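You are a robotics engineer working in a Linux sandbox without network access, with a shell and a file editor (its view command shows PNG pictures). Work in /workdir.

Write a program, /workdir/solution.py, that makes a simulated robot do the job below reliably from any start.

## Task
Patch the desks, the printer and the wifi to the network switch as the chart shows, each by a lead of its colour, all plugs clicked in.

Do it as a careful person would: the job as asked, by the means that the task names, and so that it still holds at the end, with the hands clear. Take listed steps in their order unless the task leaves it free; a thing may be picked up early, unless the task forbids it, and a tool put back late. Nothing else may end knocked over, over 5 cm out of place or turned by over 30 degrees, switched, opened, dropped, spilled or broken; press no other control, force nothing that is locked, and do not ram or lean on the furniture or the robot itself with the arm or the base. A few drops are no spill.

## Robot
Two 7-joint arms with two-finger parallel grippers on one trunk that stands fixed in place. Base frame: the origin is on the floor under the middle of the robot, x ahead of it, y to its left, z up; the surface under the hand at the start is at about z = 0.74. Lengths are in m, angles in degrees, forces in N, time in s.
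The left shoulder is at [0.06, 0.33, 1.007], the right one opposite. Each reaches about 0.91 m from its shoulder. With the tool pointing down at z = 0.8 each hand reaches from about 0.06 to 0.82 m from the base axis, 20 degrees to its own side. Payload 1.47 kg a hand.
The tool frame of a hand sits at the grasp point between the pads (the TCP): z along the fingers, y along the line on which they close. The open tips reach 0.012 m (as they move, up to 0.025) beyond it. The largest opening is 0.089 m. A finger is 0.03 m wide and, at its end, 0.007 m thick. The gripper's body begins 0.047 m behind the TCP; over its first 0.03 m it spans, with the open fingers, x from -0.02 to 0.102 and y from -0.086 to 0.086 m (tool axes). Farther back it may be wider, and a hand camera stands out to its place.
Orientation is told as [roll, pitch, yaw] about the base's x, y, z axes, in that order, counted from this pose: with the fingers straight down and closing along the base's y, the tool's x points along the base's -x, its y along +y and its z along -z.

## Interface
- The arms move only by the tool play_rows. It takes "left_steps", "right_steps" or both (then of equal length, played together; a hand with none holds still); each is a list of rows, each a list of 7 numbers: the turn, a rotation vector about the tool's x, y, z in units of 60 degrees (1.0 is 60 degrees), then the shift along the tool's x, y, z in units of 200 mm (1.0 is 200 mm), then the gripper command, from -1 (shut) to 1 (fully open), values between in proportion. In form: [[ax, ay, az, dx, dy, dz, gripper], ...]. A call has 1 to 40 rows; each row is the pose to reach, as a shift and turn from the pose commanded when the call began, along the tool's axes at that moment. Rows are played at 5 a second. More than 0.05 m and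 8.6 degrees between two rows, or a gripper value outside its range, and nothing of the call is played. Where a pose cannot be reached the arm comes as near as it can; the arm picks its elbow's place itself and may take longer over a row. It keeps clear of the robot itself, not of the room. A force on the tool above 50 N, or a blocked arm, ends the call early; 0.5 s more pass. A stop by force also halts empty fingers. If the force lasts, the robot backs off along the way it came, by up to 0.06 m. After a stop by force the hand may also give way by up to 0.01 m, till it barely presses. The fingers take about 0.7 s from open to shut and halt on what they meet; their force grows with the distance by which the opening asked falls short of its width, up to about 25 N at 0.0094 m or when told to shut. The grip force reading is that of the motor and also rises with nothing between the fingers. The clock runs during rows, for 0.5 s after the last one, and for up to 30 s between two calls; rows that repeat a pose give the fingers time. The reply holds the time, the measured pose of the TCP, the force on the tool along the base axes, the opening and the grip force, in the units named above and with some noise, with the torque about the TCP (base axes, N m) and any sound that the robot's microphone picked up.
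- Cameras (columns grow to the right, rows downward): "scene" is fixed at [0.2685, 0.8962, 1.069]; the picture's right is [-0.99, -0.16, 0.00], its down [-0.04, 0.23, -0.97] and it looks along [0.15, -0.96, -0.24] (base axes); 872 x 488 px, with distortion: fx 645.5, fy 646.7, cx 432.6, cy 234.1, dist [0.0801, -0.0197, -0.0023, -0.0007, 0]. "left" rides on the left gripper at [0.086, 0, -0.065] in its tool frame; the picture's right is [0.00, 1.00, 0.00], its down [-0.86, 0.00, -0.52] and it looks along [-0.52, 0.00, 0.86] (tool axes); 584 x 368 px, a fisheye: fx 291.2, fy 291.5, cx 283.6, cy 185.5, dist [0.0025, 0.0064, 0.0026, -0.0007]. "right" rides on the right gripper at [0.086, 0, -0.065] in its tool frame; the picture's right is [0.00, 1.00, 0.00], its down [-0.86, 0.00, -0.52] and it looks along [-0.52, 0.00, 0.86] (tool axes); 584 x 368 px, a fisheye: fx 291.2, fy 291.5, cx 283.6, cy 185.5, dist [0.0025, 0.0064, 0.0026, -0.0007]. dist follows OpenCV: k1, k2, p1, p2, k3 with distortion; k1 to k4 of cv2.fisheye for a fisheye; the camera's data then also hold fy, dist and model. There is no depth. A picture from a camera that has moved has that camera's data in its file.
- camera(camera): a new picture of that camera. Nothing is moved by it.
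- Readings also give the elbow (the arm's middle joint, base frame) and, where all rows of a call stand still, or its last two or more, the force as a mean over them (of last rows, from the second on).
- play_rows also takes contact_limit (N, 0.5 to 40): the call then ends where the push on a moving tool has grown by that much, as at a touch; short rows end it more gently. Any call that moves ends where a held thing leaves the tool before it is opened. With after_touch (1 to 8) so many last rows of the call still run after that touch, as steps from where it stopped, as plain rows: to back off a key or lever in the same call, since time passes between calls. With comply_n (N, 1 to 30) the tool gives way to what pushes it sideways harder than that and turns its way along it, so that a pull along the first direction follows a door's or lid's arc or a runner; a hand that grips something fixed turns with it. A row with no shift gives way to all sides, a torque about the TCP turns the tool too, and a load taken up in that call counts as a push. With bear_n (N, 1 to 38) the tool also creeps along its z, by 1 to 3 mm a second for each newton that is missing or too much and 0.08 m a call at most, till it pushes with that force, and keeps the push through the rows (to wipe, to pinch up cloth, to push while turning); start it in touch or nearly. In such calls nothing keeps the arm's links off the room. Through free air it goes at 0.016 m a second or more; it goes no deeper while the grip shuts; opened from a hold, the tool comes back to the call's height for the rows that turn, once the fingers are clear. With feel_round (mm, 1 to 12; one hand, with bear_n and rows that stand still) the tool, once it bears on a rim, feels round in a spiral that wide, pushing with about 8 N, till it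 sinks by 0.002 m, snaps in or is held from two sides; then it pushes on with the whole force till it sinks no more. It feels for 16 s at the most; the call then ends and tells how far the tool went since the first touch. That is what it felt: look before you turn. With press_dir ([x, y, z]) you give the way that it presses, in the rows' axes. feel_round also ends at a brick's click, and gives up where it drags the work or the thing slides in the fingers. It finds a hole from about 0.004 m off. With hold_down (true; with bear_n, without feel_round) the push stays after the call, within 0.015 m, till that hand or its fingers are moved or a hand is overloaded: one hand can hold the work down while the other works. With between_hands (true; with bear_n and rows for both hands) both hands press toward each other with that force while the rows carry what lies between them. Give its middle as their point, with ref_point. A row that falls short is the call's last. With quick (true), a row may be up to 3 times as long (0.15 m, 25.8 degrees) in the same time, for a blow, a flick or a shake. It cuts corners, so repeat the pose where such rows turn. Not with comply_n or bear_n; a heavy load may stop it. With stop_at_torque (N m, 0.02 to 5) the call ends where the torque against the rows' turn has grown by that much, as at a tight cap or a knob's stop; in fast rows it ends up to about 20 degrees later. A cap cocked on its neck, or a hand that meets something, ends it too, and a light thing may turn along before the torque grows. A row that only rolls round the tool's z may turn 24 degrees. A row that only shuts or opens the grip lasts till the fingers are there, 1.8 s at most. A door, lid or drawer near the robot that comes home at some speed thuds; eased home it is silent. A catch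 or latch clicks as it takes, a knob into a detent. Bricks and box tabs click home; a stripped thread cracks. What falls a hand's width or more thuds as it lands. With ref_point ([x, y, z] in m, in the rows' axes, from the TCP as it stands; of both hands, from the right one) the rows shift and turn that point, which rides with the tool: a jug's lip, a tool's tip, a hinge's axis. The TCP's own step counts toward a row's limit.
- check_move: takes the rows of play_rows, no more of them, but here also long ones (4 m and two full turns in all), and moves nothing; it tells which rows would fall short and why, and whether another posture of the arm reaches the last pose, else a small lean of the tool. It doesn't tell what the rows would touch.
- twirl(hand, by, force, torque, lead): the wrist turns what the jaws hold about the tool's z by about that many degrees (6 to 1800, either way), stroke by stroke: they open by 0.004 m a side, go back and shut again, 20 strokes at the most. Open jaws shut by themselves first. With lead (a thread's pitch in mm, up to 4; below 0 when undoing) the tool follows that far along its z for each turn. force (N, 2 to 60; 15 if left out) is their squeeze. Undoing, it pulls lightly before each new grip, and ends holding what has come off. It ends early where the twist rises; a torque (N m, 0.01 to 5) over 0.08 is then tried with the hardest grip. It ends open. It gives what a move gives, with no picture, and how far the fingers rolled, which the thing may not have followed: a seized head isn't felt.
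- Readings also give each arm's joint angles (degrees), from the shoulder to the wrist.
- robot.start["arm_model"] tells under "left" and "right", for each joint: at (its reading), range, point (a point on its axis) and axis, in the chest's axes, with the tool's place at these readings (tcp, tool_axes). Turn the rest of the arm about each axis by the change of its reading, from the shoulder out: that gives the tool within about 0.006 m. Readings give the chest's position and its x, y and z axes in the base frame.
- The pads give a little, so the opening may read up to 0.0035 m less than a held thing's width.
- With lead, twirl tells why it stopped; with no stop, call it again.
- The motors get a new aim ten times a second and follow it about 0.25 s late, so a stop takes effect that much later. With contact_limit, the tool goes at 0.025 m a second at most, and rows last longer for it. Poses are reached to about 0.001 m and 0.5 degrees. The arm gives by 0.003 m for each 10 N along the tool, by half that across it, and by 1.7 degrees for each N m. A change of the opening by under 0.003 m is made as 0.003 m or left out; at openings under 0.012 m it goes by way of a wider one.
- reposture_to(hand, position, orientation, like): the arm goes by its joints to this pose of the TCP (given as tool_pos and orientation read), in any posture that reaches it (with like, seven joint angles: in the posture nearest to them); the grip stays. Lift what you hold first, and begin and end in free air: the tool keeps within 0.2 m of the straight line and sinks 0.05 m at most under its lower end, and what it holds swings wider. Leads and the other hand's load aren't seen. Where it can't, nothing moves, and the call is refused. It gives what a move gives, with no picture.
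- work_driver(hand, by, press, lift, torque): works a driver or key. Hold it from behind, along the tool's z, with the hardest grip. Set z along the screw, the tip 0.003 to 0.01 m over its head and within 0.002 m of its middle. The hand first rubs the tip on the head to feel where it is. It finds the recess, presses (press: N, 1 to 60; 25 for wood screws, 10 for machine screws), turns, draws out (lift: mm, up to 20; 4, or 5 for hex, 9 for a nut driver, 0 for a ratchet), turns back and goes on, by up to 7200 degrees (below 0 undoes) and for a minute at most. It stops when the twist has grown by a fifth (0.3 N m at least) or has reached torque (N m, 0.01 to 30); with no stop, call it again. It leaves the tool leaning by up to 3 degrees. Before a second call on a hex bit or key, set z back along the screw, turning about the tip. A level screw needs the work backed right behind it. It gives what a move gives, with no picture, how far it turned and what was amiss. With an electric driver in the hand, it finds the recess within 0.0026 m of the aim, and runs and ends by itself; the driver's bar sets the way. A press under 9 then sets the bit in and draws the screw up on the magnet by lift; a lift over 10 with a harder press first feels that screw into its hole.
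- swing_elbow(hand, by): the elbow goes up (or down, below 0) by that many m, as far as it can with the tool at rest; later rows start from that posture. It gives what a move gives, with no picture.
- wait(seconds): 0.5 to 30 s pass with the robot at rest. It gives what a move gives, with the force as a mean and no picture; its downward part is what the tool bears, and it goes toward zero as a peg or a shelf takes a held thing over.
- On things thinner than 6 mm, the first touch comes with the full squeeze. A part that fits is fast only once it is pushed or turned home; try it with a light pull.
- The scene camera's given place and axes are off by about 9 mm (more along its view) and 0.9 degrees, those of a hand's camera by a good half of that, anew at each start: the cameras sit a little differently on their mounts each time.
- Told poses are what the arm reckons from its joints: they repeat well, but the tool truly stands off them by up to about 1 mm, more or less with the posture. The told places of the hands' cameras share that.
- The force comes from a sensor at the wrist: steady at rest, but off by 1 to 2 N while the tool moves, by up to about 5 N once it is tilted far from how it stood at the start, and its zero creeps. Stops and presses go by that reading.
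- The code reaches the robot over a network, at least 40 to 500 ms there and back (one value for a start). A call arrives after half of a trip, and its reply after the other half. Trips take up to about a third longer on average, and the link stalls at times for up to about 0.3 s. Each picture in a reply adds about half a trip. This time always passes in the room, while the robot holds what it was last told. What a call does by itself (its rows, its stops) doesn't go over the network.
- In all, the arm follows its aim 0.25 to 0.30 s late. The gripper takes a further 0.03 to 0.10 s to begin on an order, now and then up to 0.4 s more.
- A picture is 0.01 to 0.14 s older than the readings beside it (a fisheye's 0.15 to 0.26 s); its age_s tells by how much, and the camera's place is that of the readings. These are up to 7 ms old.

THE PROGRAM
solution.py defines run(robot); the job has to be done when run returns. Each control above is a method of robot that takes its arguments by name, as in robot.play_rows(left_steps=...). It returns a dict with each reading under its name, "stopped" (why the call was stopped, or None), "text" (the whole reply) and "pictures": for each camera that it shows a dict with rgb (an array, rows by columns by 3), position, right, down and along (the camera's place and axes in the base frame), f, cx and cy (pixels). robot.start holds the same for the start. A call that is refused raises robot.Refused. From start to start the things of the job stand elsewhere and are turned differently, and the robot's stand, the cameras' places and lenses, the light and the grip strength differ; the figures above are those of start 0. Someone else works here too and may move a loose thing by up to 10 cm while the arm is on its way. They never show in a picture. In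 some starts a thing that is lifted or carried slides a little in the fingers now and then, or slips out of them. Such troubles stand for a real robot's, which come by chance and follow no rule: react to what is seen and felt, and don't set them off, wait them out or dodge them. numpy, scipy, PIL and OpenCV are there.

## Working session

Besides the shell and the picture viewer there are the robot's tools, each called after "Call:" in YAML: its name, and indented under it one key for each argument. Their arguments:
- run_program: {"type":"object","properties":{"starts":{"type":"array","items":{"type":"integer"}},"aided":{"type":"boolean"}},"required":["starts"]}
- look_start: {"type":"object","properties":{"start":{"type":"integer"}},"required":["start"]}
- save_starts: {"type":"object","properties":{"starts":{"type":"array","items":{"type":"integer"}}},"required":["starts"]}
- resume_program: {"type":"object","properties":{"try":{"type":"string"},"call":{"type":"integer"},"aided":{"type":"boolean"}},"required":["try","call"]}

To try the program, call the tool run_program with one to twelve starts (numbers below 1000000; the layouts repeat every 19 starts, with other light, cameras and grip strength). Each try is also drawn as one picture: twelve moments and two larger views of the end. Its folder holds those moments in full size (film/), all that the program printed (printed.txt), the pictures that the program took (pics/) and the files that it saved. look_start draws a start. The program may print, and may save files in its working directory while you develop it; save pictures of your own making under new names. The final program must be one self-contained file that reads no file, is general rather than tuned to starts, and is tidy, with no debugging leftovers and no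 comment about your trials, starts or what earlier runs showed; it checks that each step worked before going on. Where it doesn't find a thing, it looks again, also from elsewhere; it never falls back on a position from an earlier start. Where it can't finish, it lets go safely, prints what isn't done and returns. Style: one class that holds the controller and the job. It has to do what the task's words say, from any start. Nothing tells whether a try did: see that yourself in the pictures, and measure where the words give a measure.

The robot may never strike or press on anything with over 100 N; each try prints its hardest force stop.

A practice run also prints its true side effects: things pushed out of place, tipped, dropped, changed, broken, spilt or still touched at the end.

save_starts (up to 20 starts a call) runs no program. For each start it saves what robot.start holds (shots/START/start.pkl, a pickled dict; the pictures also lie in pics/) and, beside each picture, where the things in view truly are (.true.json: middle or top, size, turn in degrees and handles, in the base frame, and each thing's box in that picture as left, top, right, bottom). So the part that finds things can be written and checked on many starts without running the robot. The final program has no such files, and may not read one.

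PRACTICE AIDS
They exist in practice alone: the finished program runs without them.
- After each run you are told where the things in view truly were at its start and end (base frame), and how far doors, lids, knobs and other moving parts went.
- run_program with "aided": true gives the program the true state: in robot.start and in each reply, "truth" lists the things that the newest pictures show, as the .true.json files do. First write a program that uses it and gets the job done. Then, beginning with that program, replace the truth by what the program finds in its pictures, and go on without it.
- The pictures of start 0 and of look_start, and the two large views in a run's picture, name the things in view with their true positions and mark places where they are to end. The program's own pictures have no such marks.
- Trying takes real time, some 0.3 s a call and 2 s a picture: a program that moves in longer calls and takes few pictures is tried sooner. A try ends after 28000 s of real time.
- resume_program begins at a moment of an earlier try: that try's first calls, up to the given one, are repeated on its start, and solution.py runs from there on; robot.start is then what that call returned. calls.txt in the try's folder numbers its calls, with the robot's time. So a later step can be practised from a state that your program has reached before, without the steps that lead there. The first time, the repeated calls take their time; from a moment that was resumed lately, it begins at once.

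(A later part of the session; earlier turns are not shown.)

```bash
cd /workdir && sed -n 1,420p src/e_job.py
```

```text
# ---------------------------------------------------------------- the controller and the job

class Patcher:
    """Moves the two arms and patches the leads.

    A tool pose is x, y, z, roll, pitch and yaw; its yaw counts on past half a turn.
    """

    def __init__(self, robot):
        self.robot, self.reply, self.sounds = robot, robot.start, ""
        self.pose = {hand: np.zeros(6) for hand in HANDS}
        self.pose = {hand: self.measured(hand) for hand in HANDS}
        self.opening = dict.fromkeys(HANDS, LOOK_OPENING)
        self.mounts = {hand: np.zeros(6) for hand in HANDS}
        self.boxes, self.middle, self.labels, self.jobs = {}, None, {}, []
        self.tried = []         # places of earlier grasps that did not patch a lead
        self.patience = 6       # how many more swings may be spent on undoing weaves
        self.in_hand = None     # where the lead that is being worked on was last laid

    # ------------------------------------------------------------ moving

    def measured(self, hand):
        pose = np.array([*self.reply[f"{hand}_tool_pos"], *self.reply[f"{hand}_orientation"]], float)
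        pose[5] = self.pose[hand][5] + wrap(pose[5] - self.pose[hand][5])
        return pose

    def force(self, hand):
        return np.array(self.reply[f"{hand}_ft_force"], float)

    def width(self, hand):
        return self.reply[f"{hand}_opening"]

    def row(self, hand, pose):
        axes = tool_axes(*self.pose[hand][3:])
        turn = Rotation.from_matrix(axes.T @ tool_axes(*pose[3:])).as_rotvec(degrees=True)
        shift = axes.T @ (pose[:3] - self.pose[hand][:3])
        return [*map(float, turn / 60), *map(float, shift / 0.2), 2 * self.opening[hand] / FULL_OPENING - 1]

    def move(self, routes, step=0.045, hold=1, pressing=False, **limits):
        """Take the hands through their poses in straight lines; false if they were stopped or fell short.

        Unless a hand is pressing, and so stands off its aim, its pose is then read anew.
        """
        stops = np.array([[self.pose[hand], *route, *route[-1:] * (max(map(len, routes.values())) - len(route))]
                          for hand, route in routes.items()]).swapaxes(0, 1)
        path = []
        for start, end in itertools.pairwise(stops):
            count = np.linalg.norm((end - start).reshape(-1, 2, 3), axis=-1) / [step, min(600 * step, 8)]
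            path += list(np.linspace(start, end, int(np.ceil(max(count.max(), 1))) + 1)[1:])
        path = np.array(path + path[-1:] * hold)
        self.sounds = ""
        for first in range(0, len(path), 20):
            parts = dict(zip(routes, path[first:first + 20].swapaxes(0, 1)))
            self.reply = self.robot.play_rows(
                **{f"{hand}_steps": [self.row(hand, pose) for pose in part] for hand, part in parts.items()}, **limits)
            self.sounds += " ".join(line for line in self.reply["text"].splitlines() if "heard" in line)
            for hand, part in parts.items():
                self.pose[hand] = part[-1]
            stopped = self.reply["stopped"] or "out of reach" in self.reply["text"]
            if stopped:
                break
        if stopped or not pressing:
            self.pose.update({hand: self.measured(hand) for hand in routes})
        return not stopped

    def go(self, hand, *route, **options):
        return self.move({hand: route}, **options)

    def travel(self, poses, **options):
        """Take the hands through free air, over the file rack if it is in the way; after a stop, up."""
        lines = {hand: np.linspace(self.pose[hand], pose, 16) for hand, pose in poses.items()}
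        blocked = [k for k, pose in enumerate(lines.get("right", [])) if self.middle is not None and self.in_rack(pose)]
        stops = [max(blocked[0] - 1, 0), min(blocked[-1] + 1, 15)] if blocked else []
        routes = {hand: [*(at_height(pose, PARKING_Z) if hand == "right" else pose for pose in line[stops]), line[-1]]
                  for hand, line in lines.items()}
        arrived = self.move(routes, **options)
        if self.reply["stopped"]:
            self.move({hand: [self.pose[hand] + [0, 0, 0.05, 0, 0, 0]] for hand in poses}, step=0.01)
        elbow = self.reply["right_elbow"]
        if self.middle is not None and elbow[1] < self.middle[1] + RACK[1, 1] + 0.05 and elbow[2] < PARKING_Z + 0.1:
            with contextlib.suppress(self.robot.Refused):
                self.reply = self.robot.swing_elbow(hand="right", by=0.15)
        return arrived

    def grip(self, hand, opening):
        self.opening[hand] = opening
        self.go(hand, self.pose[hand], hold=0, pressing=True)

    def holding(self, hand):
        return self.opening[hand] == 0 and self.width(hand) > 0.002

    def carry(self, routes):
        """Move gently among the leads; if something catches, go a little back and give false."""
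        for poses in zip(*routes.values()):
            starts = dict(self.pose)
            if not self.move({hand: [pose] for hand, pose in zip(routes, poses)}, step=0.02, hold=0, contact_limit=4):
                backs = {hand: starts[hand] - self.pose[hand] for hand in routes}
                self.move({hand: [self.pose[hand] + back * 0.02 / max(np.linalg.norm(back[:3]), 0.02)]
                           for hand, back in backs.items()}, step=0.01, hold=0)
                return False
        return True

    def rise(self, hand):
        """Take the empty hand up out of the leads, trying to each side if a cord clings to it."""
        for aside in (0, 90, -90, 180):
            if self.carry({hand: [at_height(self.pose[hand], max(self.pose[hand][2], CARRY_Z))]}):
                return
            pose = self.pose[hand] + [*(0.02 * direction(aside)), 0, 0, 0]
            if self.gripper_clear(pose):
                self.carry({hand: [pose]})

    def lower(self, hand, pose):
        """Go gently down to a pose, or till something is touched and then a little back."""
        route = [at_height(pose, min(pose[2] + above, self.pose[hand][2])) for above in (0.008, 0.0055, 0.0035, 0.0017)]
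        if not self.go(hand, *route, pose, step=0.004, hold=0, contact_limit=3):
            self.go(hand, self.pose[hand] + [0, 0, 0.0008, 0, 0, 0], hold=0)

    def parking(self, hand):
        return np.array([0.36, SIDE[hand] * 0.42, PARKING_Z, 0, 0, SIDE[hand] * 60])

    def park(self):
        """Take both hands aside and raise the elbows, which creep outward as the arms work."""
        self.move({hand: [at_height(self.pose[hand], max(self.pose[hand][2], TRAVEL_Z))] for hand in HANDS}, hold=0)
        if not any(self.travel({hand: self.parking(hand) for hand in HANDS}) for _ in range(3)):
            return
        for hand in HANDS:
            if np.abs(np.array(self.reply[f"{hand}_joint angles"])[[2, 4]]).max() > 15:
                pose = [*map(float, self.parking(hand))]
                with contextlib.suppress(self.robot.Refused):
                    self.reply = self.robot.reposture_to(hand=hand, position=pose[:3], orientation=pose[3:], like=ELBOW_UP)
                self.pose[hand] = self.measured(hand)

    def in_rack(self, pose):
        points = gripper_at(pose) - self.middle
        return np.all((points > RACK[0]) & (points < RACK[1]), axis=1).any()

    def gripper_clear(self, pose, margin=0.003):
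        """Whether the gripper keeps off the boxes and the file rack at a pose."""
        return not (self.in_rack(pose) or any(inside_box(box, gripper_at(pose), margin).any() for box in self.boxes.values()))

    def can_stand(self, hand, pose):
        """Whether a hand can go to a pose, beside the other one if that is holding a plug."""
        return (reaches(hand, pose) and self.gripper_clear(pose)
                and (not self.holding(OTHER[hand]) or hands_apart(hand, pose, self.pose[OTHER[hand]])))

    # ------------------------------------------------------------ looking

    def look(self, hand):
        view = make_view(self.robot.camera(camera=hand)["pictures"][hand], self.mounts[hand])
        view.hand, view.opening = hand, self.width(hand)
        return view

    def look_at_leads(self, hand):
        return add_layers(self.look(hand), self.boxes, self.middle, self.measured(hand))

    def camera_pose(self, centre, pitch, yaw=0.0):
        """The tool pose that puts the hand's camera at a place."""
        return np.array([*(centre - tool_axes(0, pitch, yaw) @ CAMERA_IN_TOOL), 0, pitch, yaw])

    def find_boxes(self):
        """Find the panel and the switch, calibrate the cameras on them and note their labels."""
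        for back, aside in ((0, 0), (0.06, 0.08), (0.06, -0.08), (0.12, 0)):
            self.move({hand: [[0.42 - back, 0.04 + aside + SIDE[hand] * 0.16, 0.96, 0, -30, 0]] for hand in HANDS}, hold=2)
            views = [self.look(hand) for hand in HANDS]
            matches, boxes = zip(*[find_box(view, BOX_OF[view.hand]) for view in views])
            if matches[0] < 0.7 or matches[1] < 0.4 or boxes[0][1] - boxes[1][1] < 0.9 * BOX_SIZE[1]:
                continue
            boxes = dict(zip(HANDS, boxes))
            for distance, pitch, yaw in ((0.20, -30, 0), (0.19, -25, 22), (0.19, -25, -15), (0.19, -5, 0)):
                sight = tool_axes(0, pitch - 20, yaw)[:, 2]
                self.move({hand: [self.camera_pose(boxes[hand][:3] - distance * sight, pitch, yaw)] for hand in HANDS}, hold=2)
                views += [self.look(hand) for hand in HANDS]
                if len(views) == 4:
                    boxes = {view.hand: find_box(view, BOX_OF[view.hand])[1] for view in views[2:]}
            boxes, mounts, agreed = calibrate(views, {BOX_OF[hand]: boxes[hand] for hand in HANDS}, self.mounts)
            if min(agreed.values()) >= 2 * PORTS:
                self.boxes, self.mounts = boxes, mounts
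                self.middle = (boxes["panel"][:3] + boxes["switch"][:3]) / 2 - PORT_HEIGHT * UP
                for hand, kind in BOX_OF.items():
                    close = [remount(view, mounts[hand]) for view in views[2:] if view.hand == hand]
                    self.labels[kind] = port_labels(close, boxes[kind], kind)
                return True
        return False

    def find_jobs(self):
        """Read the chart behind the boxes until two pictures agree."""
        readings = []
        for hand, aside, height, pitch in (("left", 0, 0.35, -54), ("left", 0.03, 0.34, -58), ("left", -0.03, 0.37, -50),
                                           ("right", 0, 0.35, -54), ("right", -0.03, 0.34, -58), ("right", 0.03, 0.37, -50)):
            self.travel({OTHER[hand]: self.parking(OTHER[hand])})
            self.travel({hand: np.array([*(self.middle + [-0.10, aside, height]), 0, pitch, 0])}, hold=2)
            jobs = read_chart(self.look(hand), self.middle, self.labels)
            if jobs and jobs in readings:
                self.jobs = jobs
                break
            readings.append(jobs)
        return bool(self.jobs)

    def map_from(self, views):
        arcs = [self.arc(job) for job in self.jobs if len(job.seated) == 2]
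        return map_bench(views, self.middle, arcs)

    def survey(self, attempt):
        """Map the leads from ten places over the bench, which shift from one attempt to the next."""
        shift = 0.02 * min(attempt, 1) * direction(135 * attempt) - [0.01, 0.01, 0] * np.sign([attempt] * 3)
        self.opening = dict.fromkeys(HANDS, LOOK_OPENING)
        self.park()
        views = []
        for x, y, pitch in ((-0.07, 0.35, 13), (-0.20, 0.25, -6), (-0.13, 0.13, 20), (-0.34, 0.13, 6), (-0.29, 0.31, 10)):
            poses = {}
            for hand in HANDS:
                for nearer in np.arange(0, 0.3, 0.01):
                    centre = self.middle + (shift + [x - nearer, y + nearer / 4, 0.29]) * [1, SIDE[hand], 1]
                    bearing = SIDE[hand] * heading_of(centre + [0.08, 0, 0] - SHOULDER * [1, SIDE[hand], 1])
                    poses[hand] = self.camera_pose(centre, pitch, SIDE[hand] * max(bearing + 12, 0))
                    if stretch(hand, poses[hand]) < REACH:
                        break
            self.travel(poses, hold=2)
            views += [self.look_at_leads(hand) for hand in HANDS]
        return self.map_from(views)

    def look_round(self, hand, pose):
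        """Map the surroundings of a grasp with one hand's camera."""
        poses = [self.camera_pose(np.array([*(pose[:2] + 0.085 * direction(pose[5] + side)[:2]), TABLE_Z + 0.23]), 0, pose[5])
                 - [*(0.04 * direction(pose[5])), 0, 0, 0] for side in (0, 60, 120, 180, -120, -60)]
        poses = [at_height(pose, TRAVEL_Z), *filter(functools.partial(self.can_stand, hand), poses)]
        views = []
        for k in np.unique(np.linspace(0, len(poses) - 1, 4).round().astype(int)):
            self.travel({hand: poses[k]}, hold=2)
            views.append(self.look_at_leads(hand))
        return self.map_from(views)

    def port(self, job, kind):
        return port_place(self.boxes[kind], job.ports[kind])

    def arc(self, job):
        return arc_outline([self.port(job, kind) for kind in self.boxes])

    def seated_pose(self, job, kind):
        heading = self.boxes[kind][3]
        return np.array([*(self.port(job, kind) - (NOSE_TIP - SEATED_DEPTH) * direction(heading)), 0, 0, heading])

    def seated_poses(self, colour):
        return [self.seated_pose(job, kind) for job in self.jobs if job.colour == colour for kind in job.seated]

    def check_seated(self, bench):
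        """Reopen the ports that are seen to have lost their plugs."""
        for job in self.jobs:
            for kind in list(job.seated):
                body = self.seated_pose(job, kind)[:3] + lattice([-0.008, -0.004, 0.0], [-0.003, 0.003], [0.0])
                sights = [colours_at(view, body) for view in bench.views if len(steep_part(view, body))]
                shown = [colours.sum(-1).mean() for colours, seen in sights if seen.all()]
                if len(shown) >= 2 and np.median(shown) < 0.25:
                    job.seated.remove(kind)

    def find_leads(self, bench):
        """The leads that are still to be patched; one that is seated at one end has its job."""
        leads = []
        for colour in range(len(COLOURS)):
            jobs = [job for job in self.jobs if job.colour == colour and len(job.seated) < 2]
            if not jobs:
                continue
            count = sum(2 - len(job.seated) for job in jobs)
            plugs = find_plugs(bench, colour, count, self.seated_poses(colour))
            anchors = [SimpleNamespace(colour=colour, pose=self.seated_pose(job, *job.seated), job=job) for job in jobs if job.seated]
            found = []
            for plug, other, sure in pair_plugs(bench, anchors + plugs, sum(plug.score > 0.45 for plug in plugs) == count):
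                lead = make_lead(plug, other, sure)
                if hasattr(plug, "job"):
                    lead.job, lead.plugs = plug.job, {hand: other for hand in HANDS if BOX_OF[hand] not in plug.job.seated}
                if not hasattr(other, "job"):
                    found.append(lead)
            while len(found) < len(jobs) and not anchors and (ends := find_half(bench, plugs, found) or find_stray(bench, colour, found)):
                found.append(make_lead(*ends, False))
            leads += found
        return leads

    # ------------------------------------------------------------ planning

    def ill_luck(self, pose):
        return 0.6 * sum(np.linalg.norm(pose[:2] - place) < 0.012 for place in self.tried)

    def stances(self, hand, place, heading, tilt=0):
        """The half turns and poses with which a hand can close on a thing lying along a heading."""
        for flip in (0, SIDE[hand] * 180):
            pose = np.array([*place, 0, tilt if flip else -tilt, wrap(heading) + flip])
            if self.can_stand(hand, pose):
                yield flip, pose

    def plan_grasp(self, bench, hand, plug, job, daring=1):
        """A hand's best grasp on a plug, or none if the fingers have no room."""
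        tilt = 0 if stretch(hand, self.seated_pose(job, BOX_OF[hand]) + [0, 0, GRIP_HEIGHT, 0, 0, 0]) < REACH else FAR_TILT
        grasps = []
        for back, back_cost in ((0.0085, 0), (0.0045, 0.15), (0.0125, 0.1)):
            place = plug.pose[:3] - back * direction(plug.pose[5]) + GRIP_HEIGHT * UP
            for (flip, pose), (opening, opening_cost) in itertools.product(
                    self.stances(hand, place, plug.pose[5], tilt), ((0.028, 0), (0.023, 0.1), (0.019, 0.3))):
                risk = clutter(bench, pose, opening, BODY[1]) / 150 + self.ill_luck(pose)
                if risk < daring:
                    grasps.append(SimpleNamespace(hand=hand, plug=plug, flip=flip, pose=pose, opening=opening, back=back, pitch=tilt,
                                                  cost=risk + back_cost + opening_cost + 0.4 * bool(flip)))
        return min(grasps, key=lambda grasp: grasp.cost, default=None)

    def plan_swing(self, first, second, bend):
        """The route that takes the first plug up and aside, its hand leaning out of the second one's way if it can."""
        hand, side = first.hand, SIDE[first.hand]
        route = [at_height(first.pose, SWING_Z) + [*(0.012 * direction(heading_of(bend - first.pose[:2]))), 0, 0, 0]]
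        coming = 0.8 * at_height(second.pose, TRAVEL_Z) + 0.2 * self.parking(second.hand)
        for angle in range(0, 91, 5):
            route.append(turned(route[0], bend, side * angle) - [0, 0, 0, 0, 0, 0.5 * side * angle])
            if route[-1][0] < self.middle[0] - TABLE_DEPTH + 0.01 or not self.can_stand(hand, route[-1]):
                return None
            for lean in (LEAN, LEAN / 2, 0):
                end = leaning(route[-1], first, lean)
                if (np.linalg.norm(end[:2] - second.pose[:2]) > SPREAD + 0.002 * (LEAN - lean) and self.can_stand(hand, end)
                        and all(hands_apart(second.hand, pose, end, 0.035) for pose in (second.pose, coming))):
                    return [route[0], route[len(route) // 2], end]
        return None

    def plan_pickup(self, bench, lead):
        """A grasp on each loose plug, and the first plug's swing."""
        job = self.job_for(lead)
        if lead.job:
            grasp = self.plan_grasp(bench, *next(iter(lead.plugs.items())), job)
            return grasp and SimpleNamespace(grasps=[grasp], swing=[], cost=grasp.cost)
        if not lead.sure or min(plan_at(bench, bench.off_arcs, plug.pose) for plug in lead.plugs.values()) < 0.01:
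            return None
        plans = []
        for hand, plug in lead.plugs.items():
            other = lead.plugs[OTHER[hand]]
            first = self.plan_grasp(bench, hand, plug, job)
            second = first and self.plan_grasp(without(bench, [plug]), OTHER[hand], other, job)
            swing = second and self.plan_swing(first, second, lead.bend)
            if swing:
                cost = (first.cost + second.cost + 2 * np.linalg.norm((swing[-1] - swing[0])[:2])
                        + 2 * underneath(crossings(bench, plug, other, -8)))
                plans.append(SimpleNamespace(grasps=[first, second], swing=swing, cost=cost))
        return min(plans, key=lambda plan: plan.cost, default=None)

    def holds_at(self, bench, place, heading, opening, core, index, cost):
        """Either hand's holds on a thing as wide as this core; among the patched leads they cost more."""
        for hand in HANDS:
            for flip, pose in self.stances(hand, place, heading):
                risk = (clutter(bench, pose, opening, core) / 120 + self.ill_luck(pose)
                        + 60 * max(0.025 - plan_at(bench, bench.off_arcs, pose), 0))
                yield SimpleNamespace(hand=hand, pose=pose, opening=opening, core=core, index=index,
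                                      cost=cost + risk + 0.3 * bool(flip) - 0.5 * SIDE[hand] * pose[1])

    def cord_holds(self, bench, colour, cord, indices):
        """The holds on a cord at those of these points where it is seen on the table."""
        heights = cord_heights(bench, colour, cord)
        for k in indices:
            if np.isnan(heights[k]) or cord[k, 0] < bench.edge:
                continue
            heading = heading_of(cord[k - 2] - cord[k + 2])
            bend = abs(wrap(heading_of(cord[k - 3] - cord[k]) - heading_of(cord[k] - cord[k + 3])))
            for opening, aside in ((0.02, 0), (0.014, 0), (0.014, 0.0025), (0.014, -0.0025)):
                place = [*cord[k], max(heights[k] - 0.005, TABLE_Z - 0.001) + TIP_LENGTH] + aside * direction(heading + 90)
                yield from self.holds_at(bench, place, heading, opening, 0.008, k, bend / 60 + 30 * (0.01 - opening / 2 + abs(aside)))

    def plug_holds(self, bench, plug):
        """The holds on the body of a plug that is well seen."""
        for ahead in (0, 0.008, 0.016, -0.008, -0.016) if plug.score > 0.45 else ():
            place = plug.pose[:3] + ahead * direction(plug.pose[5]) + GRIP_HEIGHT * UP
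            yield from self.holds_at(bench, place, plug.pose[5], 0.022, 0.016, -1, 0.9 + 15 * abs(ahead))

    def awkwardness(self, plugs, bend):
        """How ill plugs at these poses would lie for the two hands, with some allowance for their lying otherwise."""
        cost, grasps = 0.0, []
        for hand, plug in plugs.items():
            place, side = np.array([*plug[:2], TABLE_Z + BODY[2] / 2 + GRIP_HEIGHT]), SIDE[hand]
            stance = next(self.stances(hand, place, plug[5]), None)
            if stance:
                grasps.append(SimpleNamespace(hand=hand, flip=stance[0], pose=stance[1]))
                cost += 0.4 * bool(stance[0]) + 0.8 * (not reaches(hand, stance[1] + [0.015, -side * 0.02, 0, 0, 0, -side * 15]))
            else:
                handy = self.middle + [-0.22, side * 0.12, 0]
                cost += 2 + 8 * np.linalg.norm((place - handy)[:2]) + abs(wrap(plug[5] - side * 30)) / 60
        orders = sum(bool(self.plan_swing(*order, bend)) for order in (grasps, grasps[::-1])) if len(grasps) == 2 else 0
        return cost + [2.5, 0.3, 0][orders]

    def leg_holds(self, bench, lead, part):
        """The holds by which a plug can be swung: outside the patched cords, on its leg alone, the upper one of crossed legs."""
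        plug, other = lead.plugs[part], lead.plugs[OTHER[part]]
        covered = plan_at(bench, bench.off_arcs, np.vstack([plug.pose[:2], plug.cord])) == 0
        pinned = 2 * underneath(crossings(bench, plug, other, -8)) + 8 * covered.any()
        for hold in [*self.plug_holds(bench, plug), *self.cord_holds(bench, lead.colour, plug.cord, range(3, 14, 2))]:
            doubled = hold.index > 0 and np.linalg.norm(other.cord - hold.pose[:2], axis=1).min() < 0.006
            hold.cost += 0.1 * abs(hold.index) + 3 * doubled + pinned
            if not covered[hold.index + 1:].any():
                yield hold

    def best_holds(self, bench, lead, part):
        """The best hold of each kind by a lead's bend, or at one of its plugs."""
        if part == "bend":
            holds = list(self.cord_holds(bench, lead.colour, lead.cord, range(21, len(lead.cord) - 21, 2)))
            for hold in holds:
                hold.index -= len(lead.cord) // 2
                hold.cost += 0.05 * abs(hold.index)
        else:
            holds = list(self.leg_holds(bench, lead, part))
        holds.sort(key=lambda hold: -hold.cost)
        return [*{(hold.hand, hold.pose[5] // 60, hold.index < 0): hold for hold in holds}.values()]

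    def barred(self, bench, lead, hand):
        """Whether a hand can reach its plug of a lead but finds no room for its fingers."""
        plug = lead.plugs[hand]
        return (any(self.stances(hand, plug.pose[:3] + GRIP_HEIGHT * UP, plug.pose[5]))
                and not self.plan_grasp(without(bench, [lead.plugs[OTHER[hand]]]), hand, plug, self.job_for(lead)))

    def plan_move(self, bench, lead, others):
        """How to move a lead that cannot be picked up: draw it from under the patched ones, or swing a plug to its hand."""
        room = room_plan(without(bench, lead.plugs.values()), others)
        holds = {part: self.best_holds(bench, lead, part) for part in ("bend", *HANDS)}
        moves = [*draws(lead), *(move for hand in HANDS if holds[hand] for move in swings(lead, hand))]
        barred = [hand for hand in HANDS if self.barred(bench, lead, hand)]
        for move in moves:
            move.undone = lead.woven and lead.woven - weave_after(lead, move)
```

```bash
cd /workdir && sed -n 420,780p src/e_job.py
```

```text
            move.undone = lead.woven and lead.woven - weave_after(lead, move)
            move.cost += move_cost(bench, room, lead, move) - move.undone - 12 * (move.undone > 0)
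            left_barred = sum(np.linalg.norm((move.plugs[hand] - lead.plugs[hand].pose)[:2]) < 0.02 for hand in barred)
            move.cost += 4 * (0 < left_barred == len(barred))
        best = SimpleNamespace(cost=50, route=None)
        for move, hold in sorted([(move, hold) for move in moves for hold in holds[move.part]],
                                 key=lambda pair: pair[0].cost + pair[1].cost):
            if move.cost + hold.cost > best.cost:
                break
            route = [turned(hold.pose, lead.bend, part * move.turn) + [*(part * move.shift), move.lift, 0, 0, 0]
                     for part in (0, 0.5, 1)]
            if all(self.can_stand(hold.hand, pose) for pose in [*route, at_height(route[-1], TABLE_Z + TIP_LENGTH)]):
                cost = move.cost + hold.cost + (move.undone <= 0 and self.awkwardness(move.plugs, lead.bend + move.shift))
                if cost < best.cost:
                    best = SimpleNamespace(cost=cost, hold=hold, route=route, move=move)
        return best if best.route else None

    def job_for(self, lead):
        """A lead's own job, or else the widest open one of its colour, whose cord will cover least."""
        jobs = [job for job in self.jobs if job.colour == lead.colour and not job.seated]
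        return lead.job or max(jobs, key=lambda job: np.ptp(self.arc(job)[:, 1]), default=None)

    def rank(self, bench, leads):
        """Order the leads from the top down; first the one in hand, then those that would be worst off under patched cords."""
        off_zone = distances(bench, zone_plan(bench, [self.arc(job) for job in self.jobs]))
        under = np.zeros((len(leads), len(leads)))
        for k, lead in enumerate(leads):
            met = [crossings(bench, lead, other) if other is not lead else [] for other in leads]
            weaves = [weave(crossed) if self.patience > 0 else 0 for crossed in met]
            lead.crossed, lead.woven = [pair for pair in zip(leads, met) if pair[1]], sum(weaves)
            under[k] = np.where(weaves, 0, [underneath(essential(crossed)) + 0.3 * underneath(crossed) for crossed in met])
        beneath = np.clip(2 * (under - under.T) - 0.5, 0, 1)
        urgencies = np.zeros(len(leads))
        for k, lead in enumerate(leads):
            exposed = min(plan_at(bench, off_zone, plug.pose) for plug in lead.plugs.values()) < 0.02
            trapped = plan_at(bench, off_zone, lead.bend) < 0.02
            span = np.ptp(self.arc(self.job_for(lead))[:, 1])
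            urgencies[k] = max(6 * trapped, exposed * (1.75 + 5 * span), 3 * (lead.bend[0] < bench.edge - 0.04))
        for k, lead in enumerate(leads):
            lead.pickup = self.plan_pickup(bench, lead)
            in_hand = self.in_hand is not None and np.linalg.norm(lead.cord - self.in_hand, axis=1).min() < 0.025
            lead.cost = ((lead.pickup.cost if lead.pickup else 0) - 50 * bool(lead.job) - 4 * in_hand
                         + 10 * beneath[k].sum() + 6 * bool(lead.woven)
                         - urgencies[k] - (beneath[:, k] * urgencies).max()
                         + 0.7 * sum(np.linalg.norm(lead.cord - place, axis=1).min() < 0.012 for place in self.tried))
        return sorted(leads, key=lambda lead: lead.cost)

    # ------------------------------------------------------------ handling

    def approach(self, hand, pose, opening):
        """Bring a hand over a pose while the other one, if empty, keeps aside."""
        self.opening[hand] = opening
        poses = {other: self.parking(other) for other in HANDS if not self.holding(other)}
        above = at_height(pose, max(pose[2] + 0.07, TABLE_Z + 0.105))
        if not (self.travel({**poses, hand: at_height(pose, TRAVEL_Z)}, hold=0) and self.go(hand, above, hold=2)):
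            return False
        miss = self.pose[hand] - above
        return np.linalg.norm(miss[:3]) < 0.006 and np.linalg.norm(miss[3:]) < 3

    def take(self, hand, pose):
        """Come down round a thing and shut the fingers; give the width held, or zero if stopped too high."""
        self.lower(hand, pose)
        if self.pose[hand][2] > pose[2] + 0.004:
            return 0.0
        self.grip(hand, 0.0)
        return self.width(hand)

    def let_go(self, hand, opening):
        self.grip(hand, opening)
        self.rise(hand)

    def put_down(self, hand):
        """Lower what a hand holds where it is, and let go."""
        if self.holding(hand):
            self.lower(hand, at_height(self.pose[hand], TABLE_Z + TIP_LENGTH + 0.002))
        self.in_hand = self.pose[hand][:2]
        self.grip(hand, self.width(hand) + 0.01)
        self.carry({hand: [self.pose[hand] + [0, 0, 0.018, 0, 0, 0]]})
        self.let_go(hand, 0.055)

    def tip_over(self, hand):
        """Roll a held plug that lies on its side, now one way and now the other, and let it drop onto its face."""
        start = self.pose[hand]
        plug = np.array([*start[:2], TABLE_Z + 0.03])
        for roll in np.array([1, -1, 0.8, -0.8]) * (65 if len(self.tried) % 2 else -65):
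            route = [np.array([*(plug - GRIP_HEIGHT * tool_axes(part * roll, *start[4:])[:, 2]), part * roll, *start[4:]])
                     for part in (0, 0.5, 1)]
            if all(self.can_stand(hand, pose) for pose in route):
                self.carry({hand: route})
                self.grip(hand, 0.03)
                self.carry({hand: [self.pose[hand] + [0, 0, 0.05, 0, 0, 0], at_height(start, CARRY_Z)]})
                break

    def pick(self, bench, grasp):
        """Check from above that a plug is still there, and grip it; note its place in the hand."""
        hand, plug = grasp.hand, grasp.plug
        if not self.approach(hand, grasp.pose, grasp.opening):
            return False
        view = self.look_at_leads(hand)
        found = fit_plug([view, *bench.views], plug.colour, plug.pose, 0.6, 5).pose
        if plug_scores([view], plug.colour, found[None])[0] < 0.3:
            return False
        if found[2] < TABLE_Z + 0.0075:
            found[2], found[4] = TABLE_Z + BODY[2] / 2, 0.0
        turn = wrap(found[5] - plug.pose[5])
        pose = np.array([*(found[:3] - grasp.back * direction(found[5]) + GRIP_HEIGHT * UP), *grasp.pose[3:5], grasp.pose[5] + turn])
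        self.go(hand, at_height(pose, self.pose[hand][2] - 0.015), hold=0)
        width = self.take(hand, pose)
        if 0.0151 < width < 0.019:      # gripped aslant; a deeper grip sets it straight
            self.grip(hand, width + 0.005)
            width = self.take(hand, at_height(pose, max(pose[2] - 0.003, TABLE_Z + TIP_LENGTH + 0.002)))
        if not 0.0134 < width < 0.0165:
            if 0.011 < width < 0.0134:
                self.tip_over(hand)
            self.tried.append(pose[:2])
            self.let_go(hand, grasp.opening)
            return False
        offset = (found[:3] - self.measured(hand)[:3]) @ plug_axes(np.array([0, 0, 0, 0, -grasp.pitch, found[5]]))
        grasp.ahead, grasp.below, grasp.rests = offset[0], -offset[2], [at_height(pose, SWING_Z)]
        return True

    def find_partner(self, grasp, others):
        """Map the second plug of a lead anew, as the first one may have dragged it along, but not up to another lead's."""
        colour, place = grasp.plug.colour, grasp.plug.pose[:2]
        bench = self.look_round(grasp.hand, grasp.pose)
        radius = min([0.11, *(0.6 * np.linalg.norm(other.pose[:2] - place) for other in others if other.colour == colour)])
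        plugs = [plug for plug in find_plugs(bench, colour, 3, self.seated_poses(colour))
                 if np.linalg.norm(plug.pose[:2] - place) < radius]
        add_plugs(bench, others)
        return bench, min(plugs, key=lambda plug: np.linalg.norm(plug.pose[:2] - place), default=None)

    def pick_up(self, bench, plan, job, others):
        """Take each loose plug of a lead in its hand; give the grasps that were made."""
        first, second = plan.grasps[0], plan.grasps[-1]
        if not self.pick(bench, first):
            return []
        if first is second:
            return [first]
        first.rests = np.linspace(plan.swing[0], leaning(plan.swing[2], first, 0), 9)
        route = plan.swing
        for _ in range(2):
            if not (self.can_stand(first.hand, route[0]) and self.carry({first.hand: route}) and self.holding(first.hand)):
                break
            near, plug = self.find_partner(second, others)
            grasp = plug and self.plan_grasp(near, second.hand, plug, job, daring=3)
            if grasp and self.pick(near, grasp):
                return [first, grasp]
            self.go(second.hand, at_height(self.pose[second.hand], TRAVEL_Z))
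            if plug:
                route = [leaning(plan.swing[2] + 0.4 * (plan.swing[2] - plan.swing[1]), first, 2 * LEAN)]
            else:       # it has come along; legs that are twisted together unwind as they hang
                self.travel({second.hand: self.parking(second.hand)})
                inward = np.array([max(bench.edge + 0.1 - plan.swing[0][0], 0), 0, 0, 0, 0, 0])
                route = [at_height(plan.swing[0], PARKING_Z) + inward, plan.swing[2] + inward]
                first.rests = first.rests[5:] + inward
        return [first]

    def aiming(self, grasp, job, aim):
        """The tool pose that gives the held plug an aim at its port."""
        kind = BOX_OF[grasp.hand]
        heading = self.boxes[kind][3]
        nose = self.port(job, kind) + plug_axes(np.array([0, 0, 0, 0, 0, heading])) @ aim[:3]
        axes = plug_axes(np.array([0, 0, 0, aim[3], aim[4] - grasp.pitch, heading]))
        pitch = np.radians(grasp.pitch)
        place = nose - axes @ [grasp.ahead + NOSE_TIP * np.cos(pitch), 0, -grasp.below - NOSE_TIP * np.sin(pitch)]
        sign = -1 if grasp.flip else 1
        return np.array([*place, sign * aim[3], sign * (aim[4] - grasp.pitch), heading + grasp.flip])

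    def push(self, grasp, job, aim):
        """Push the held plug into its port, rocking it if it binds; give its depth, infinite at the click."""
        hand = grasp.hand
        start = self.aiming(grasp, job, aim - 0.004 * INWARD)
        self.go(hand, start, step=0.005)
        rest, give = self.force(hand), np.zeros(5)
        depth, reached, rock, rocks = 0.008, 0.006, 0, [2.5, -2.5, 5, -5, 0, 0, 0]
        while rocks:
            pose = self.aiming(grasp, job, aim + give + [depth, 0, 0, 0, rock] - (depth - reached) * SAG)
            moved = self.go(hand, pose, step=0.004, hold=0, pressing=True)
            if "snap" in self.sounds:
                return np.inf
            load, reached = self.force(hand) - rest, self.measured(hand)[0] - start[0] - 0.004
            if not moved or reached > SEATED_DEPTH + 0.005 or (-load[0] > 10 and reached < 0.0055):
                break
            if -load[0] > 14:
                rock = rocks.pop(0)
            limit = 18 if reached < CATCH_DEPTH else 24 if len(rocks) > 3 else 34
            depth += min(0.003, (limit + load[0]) / 2000)
            give[1:3] += load[1:] * 0.0002
        self.go(hand, self.measured(hand), start, step=0.004, hold=0)
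        return reached

    def push_home(self, grasp, job):
        """Try aims around the one that took the held plug deepest, until it clicks."""
        best, deepest, tried = np.array([0, 0, 0.0005, 0, 0]), -np.inf, []
        for _ in SEARCH:
            aim = next(aim for aim in best + SEARCH if not any(np.allclose(aim, other) for other in tried))
            if not self.gripper_clear(self.aiming(grasp, job, aim + (SEATED_DEPTH - 0.002) * INWARD), 0.0):
                depth = 0.0
            elif (depth := self.push(grasp, job, aim)) > SEATED_DEPTH + 0.005 or self.width(grasp.hand) < 0.011:
                return depth == np.inf
            if depth > deepest + 0.0007:
                best, deepest = aim, depth
            tried.append(aim)
        return False

    def present(self, grasps, job):
        """Lift the held lead, away from the table's edge and over the others, and bring its plugs before their ports."""
        poses = {grasp.hand: self.aiming(grasp, job, np.zeros(5)) for grasp in grasps}
        inward = max(0, *(self.middle[0] - TABLE_DEPTH + 0.13 - self.pose[hand][0] for hand in poses))
        if not (all(map(self.holding, poses)) and self.carry({
                hand: [at_height(self.pose[hand], SWING_Z + 0.015), at_height(self.pose[hand], TRAVEL_Z) + [inward, 0, 0, 0, 0, 0]]
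                for hand in poses})):
            return False
        if len(grasps) == 2 and not (self.carry({hand: [at_height(self.pose[hand], HANGING_Z)] for hand in poses}) and self.travel(
                {hand: at_height(pose - [0.16, 0, 0, 0, 0, 0], HANGING_Z) for hand, pose in poses.items()}, step=0.025)):
            return False
        return self.carry({hand: [at_height(pose - [0.024, 0, 0, 0, 0, 0], CARRY_Z)] for hand, pose in poses.items()})

    def insert(self, grasp, job):
        """Look how a plug lies in the hand, seat it, and let go of it."""
        hand = grasp.hand
        if not grasp.flip:
            self.go(hand, self.pose[hand], hold=0)
            plug_in_hand(self.look(hand), self.measured(hand), grasp)
        ready = self.aiming(grasp, job, -0.009 * INWARD)
        if not (self.gripper_clear(ready) and self.carry({hand: [at_height(ready, ready[2] + 0.02)]})):
            return False
        self.lower(hand, ready)
        if self.pose[hand][2] > ready[2] + 0.004 or not self.push_home(grasp, job):
            self.carry({hand: [at_height(ready - [0.005, 0, 0, 0, 0, 0], CARRY_Z)]})
            return False
        job.seated.add(BOX_OF[hand])
        self.go(hand, self.measured(hand), hold=0, pressing=True)
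        self.let_go(hand, 0.021)
        return True

    def front_rests(self, grasp, job):
        """Poses over the front of the table to which a held plug can go with its lead's other end seated."""
        hand, side = grasp.hand, SIDE[grasp.hand]
        poses = [np.array([self.middle[0] - 0.255, self.port(job, BOX_OF[OTHER[hand]])[1] + side * aside, SWING_Z,
                           0, 0, side * 60 + grasp.flip]) for aside in np.linspace(0.12, 0.26, 8)]
        return [pose for pose in poses if reaches(hand, pose)] or poses[-1:]

    def lay_aside(self, bench, grasps):
        """Take the empty hands away and lay each plug that is still held on the roomiest of its resting places."""
        for hand in HANDS:
            if not self.holding(hand):
                self.let_go(hand, 0.021)
                self.go(hand, at_height(self.pose[hand], max(self.pose[hand][2], TRAVEL_Z)), hold=0)
                self.travel({hand: self.parking(hand)})
        held, room, routes = [grasp for grasp in grasps if self.holding(grasp.hand)], room_plan(bench), {}
        for grasp in held:
            start = self.pose[grasp.hand]
            rest = grasp.rests[cramp(bench, room, np.array(grasp.rests)[:, [0, 1, 5]] - [0, 0, grasp.flip]).argmin()]
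            routes[grasp.hand] = [*(at_height(pose, HANGING_Z if len(held) == 2 else start[2]) for pose in (start, rest)), rest]
        if routes and not self.carry(routes):
            self.carry({hand: route[-1:] for hand, route in routes.items()})
        for hand in routes:
            self.put_down(hand)

    def patch_lead(self, bench, lead, others):
        """Take a lead up by its plugs and seat them; if that fails, lay it down and give false."""
        job = self.job_for(lead)
        grasps = self.pick_up(bench, lead.pickup, job, seen_plugs(others))
        if len(grasps) == len(lead.plugs) and self.present(grasps, job):
            for grasp in grasps:
                if not (all(self.holding(g.hand) or BOX_OF[g.hand] in job.seated for g in grasps) and self.insert(grasp, job)):
                    break
        if len(job.seated) == 2:
            self.in_hand = None
            return True
        self.tried += [grasp.pose[:2] for grasp in lead.pickup.grasps]
        for grasp in grasps if job.seated else ():
            grasp.rests = self.front_rests(grasp, job)
        self.lay_aside(without(bench, lead.plugs.values()), grasps)
        return False

    def drag(self, plan):
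        """Take a lead along a route and lay it down; false if it was missed or is caught."""
        hand, pose = plan.hold.hand, plan.hold.pose
        self.tried.append(pose[:2])
        self.patience -= plan.move.undone > 0
        if not self.approach(hand, pose, plan.hold.opening):
            return False
        if not 0.001 < plan.hold.core - self.take(hand, pose) < 0.006:
            self.let_go(hand, plan.hold.opening)
            return False
        arrived = self.carry({hand: plan.route})
        if not arrived and self.holding(hand):
            self.tried += [pose[:2] + along * direction(pose[5])[:2] for along in np.linspace(-0.025, 0.025, 6)]
        self.put_down(hand)
        return arrived

    def unplug(self, bench, job):
        """Take out the one seated plug of a lead whose other plug cannot be got at."""
        hand = next(hand for hand in HANDS if BOX_OF[hand] in job.seated)
        pose = self.seated_pose(job, BOX_OF[hand]) + [-0.0085, 0, GRIP_HEIGHT, 0, 0, 0]
        if self.approach(hand, pose, 0.021) and self.take(hand, pose) > 0.011:
            self.go(hand, pose - [0.035, 0, 0, 0, 0, 0], step=0.004)
            if self.holding(hand):
                job.seated.clear()
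        grasp = SimpleNamespace(hand=hand, flip=0)
        grasp.rests = self.front_rests(grasp, job)
        if job.seated:
            self.grip(hand, 0.021)
        self.lay_aside(bench, [grasp])
        return not job.seated

    # ------------------------------------------------------------ the job

    def next_action(self, bench):
        """The action that patches a lead or brings one to where that can be done; none if there is no need or no way."""
        self.check_seated(bench)
        leads = [lead for lead in self.find_leads(bench) if self.job_for(lead)]
        add_plugs(bench, seen_plugs(leads))
        options = []
        for lead in self.rank(bench, leads):
            if options and lead.cost > min(options)[0] and not lead.woven:
                continue
            others = [other for other in leads if other is not lead]
            if lead.pickup:
                options.append((lead.cost, len(options), functools.partial(self.patch_lead, bench, lead, others)))
            elif lead.job:
                options.append((lead.cost, len(options), functools.partial(self.unplug, bench, lead.job)))
            if (lead.woven or not lead.pickup) and not lead.job and (plan := self.plan_move(bench, lead, others)):
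                options.append((lead.cost + plan.cost, len(options), functools.partial(self.drag, plan)))
        return min(options)[2] if options else None

    def patch(self):
        """Work through the chart, surveying the bench before each move and after the last."""
        failures = idle = 0
        for _ in range(8 * len(self.jobs)):
            action = self.next_action(self.survey(failures))
            failures = 0 if action and action() else failures + 1
            idle = 0 if action else idle + 1
            if idle > 5 or (idle and all(len(job.seated) == 2 for job in self.jobs)):
                break

    def run(self):
        if not self.find_boxes():
            print("Not done: the panel and the switch were not found.")
        elif not self.find_jobs():
            print("Not done: the chart could not be read.")
        else:
            self.patch()
        self.park()
        for job in self.jobs:
            if len(job.seated) < 2:
                print(f"Not done: the {COLOURS[job.colour]} lead from panel port {job.ports['panel'] + 1} "
                      f"to switch port {job.ports['switch'] + 1}.")


def run(robot):
    Patcher(robot).run()
```

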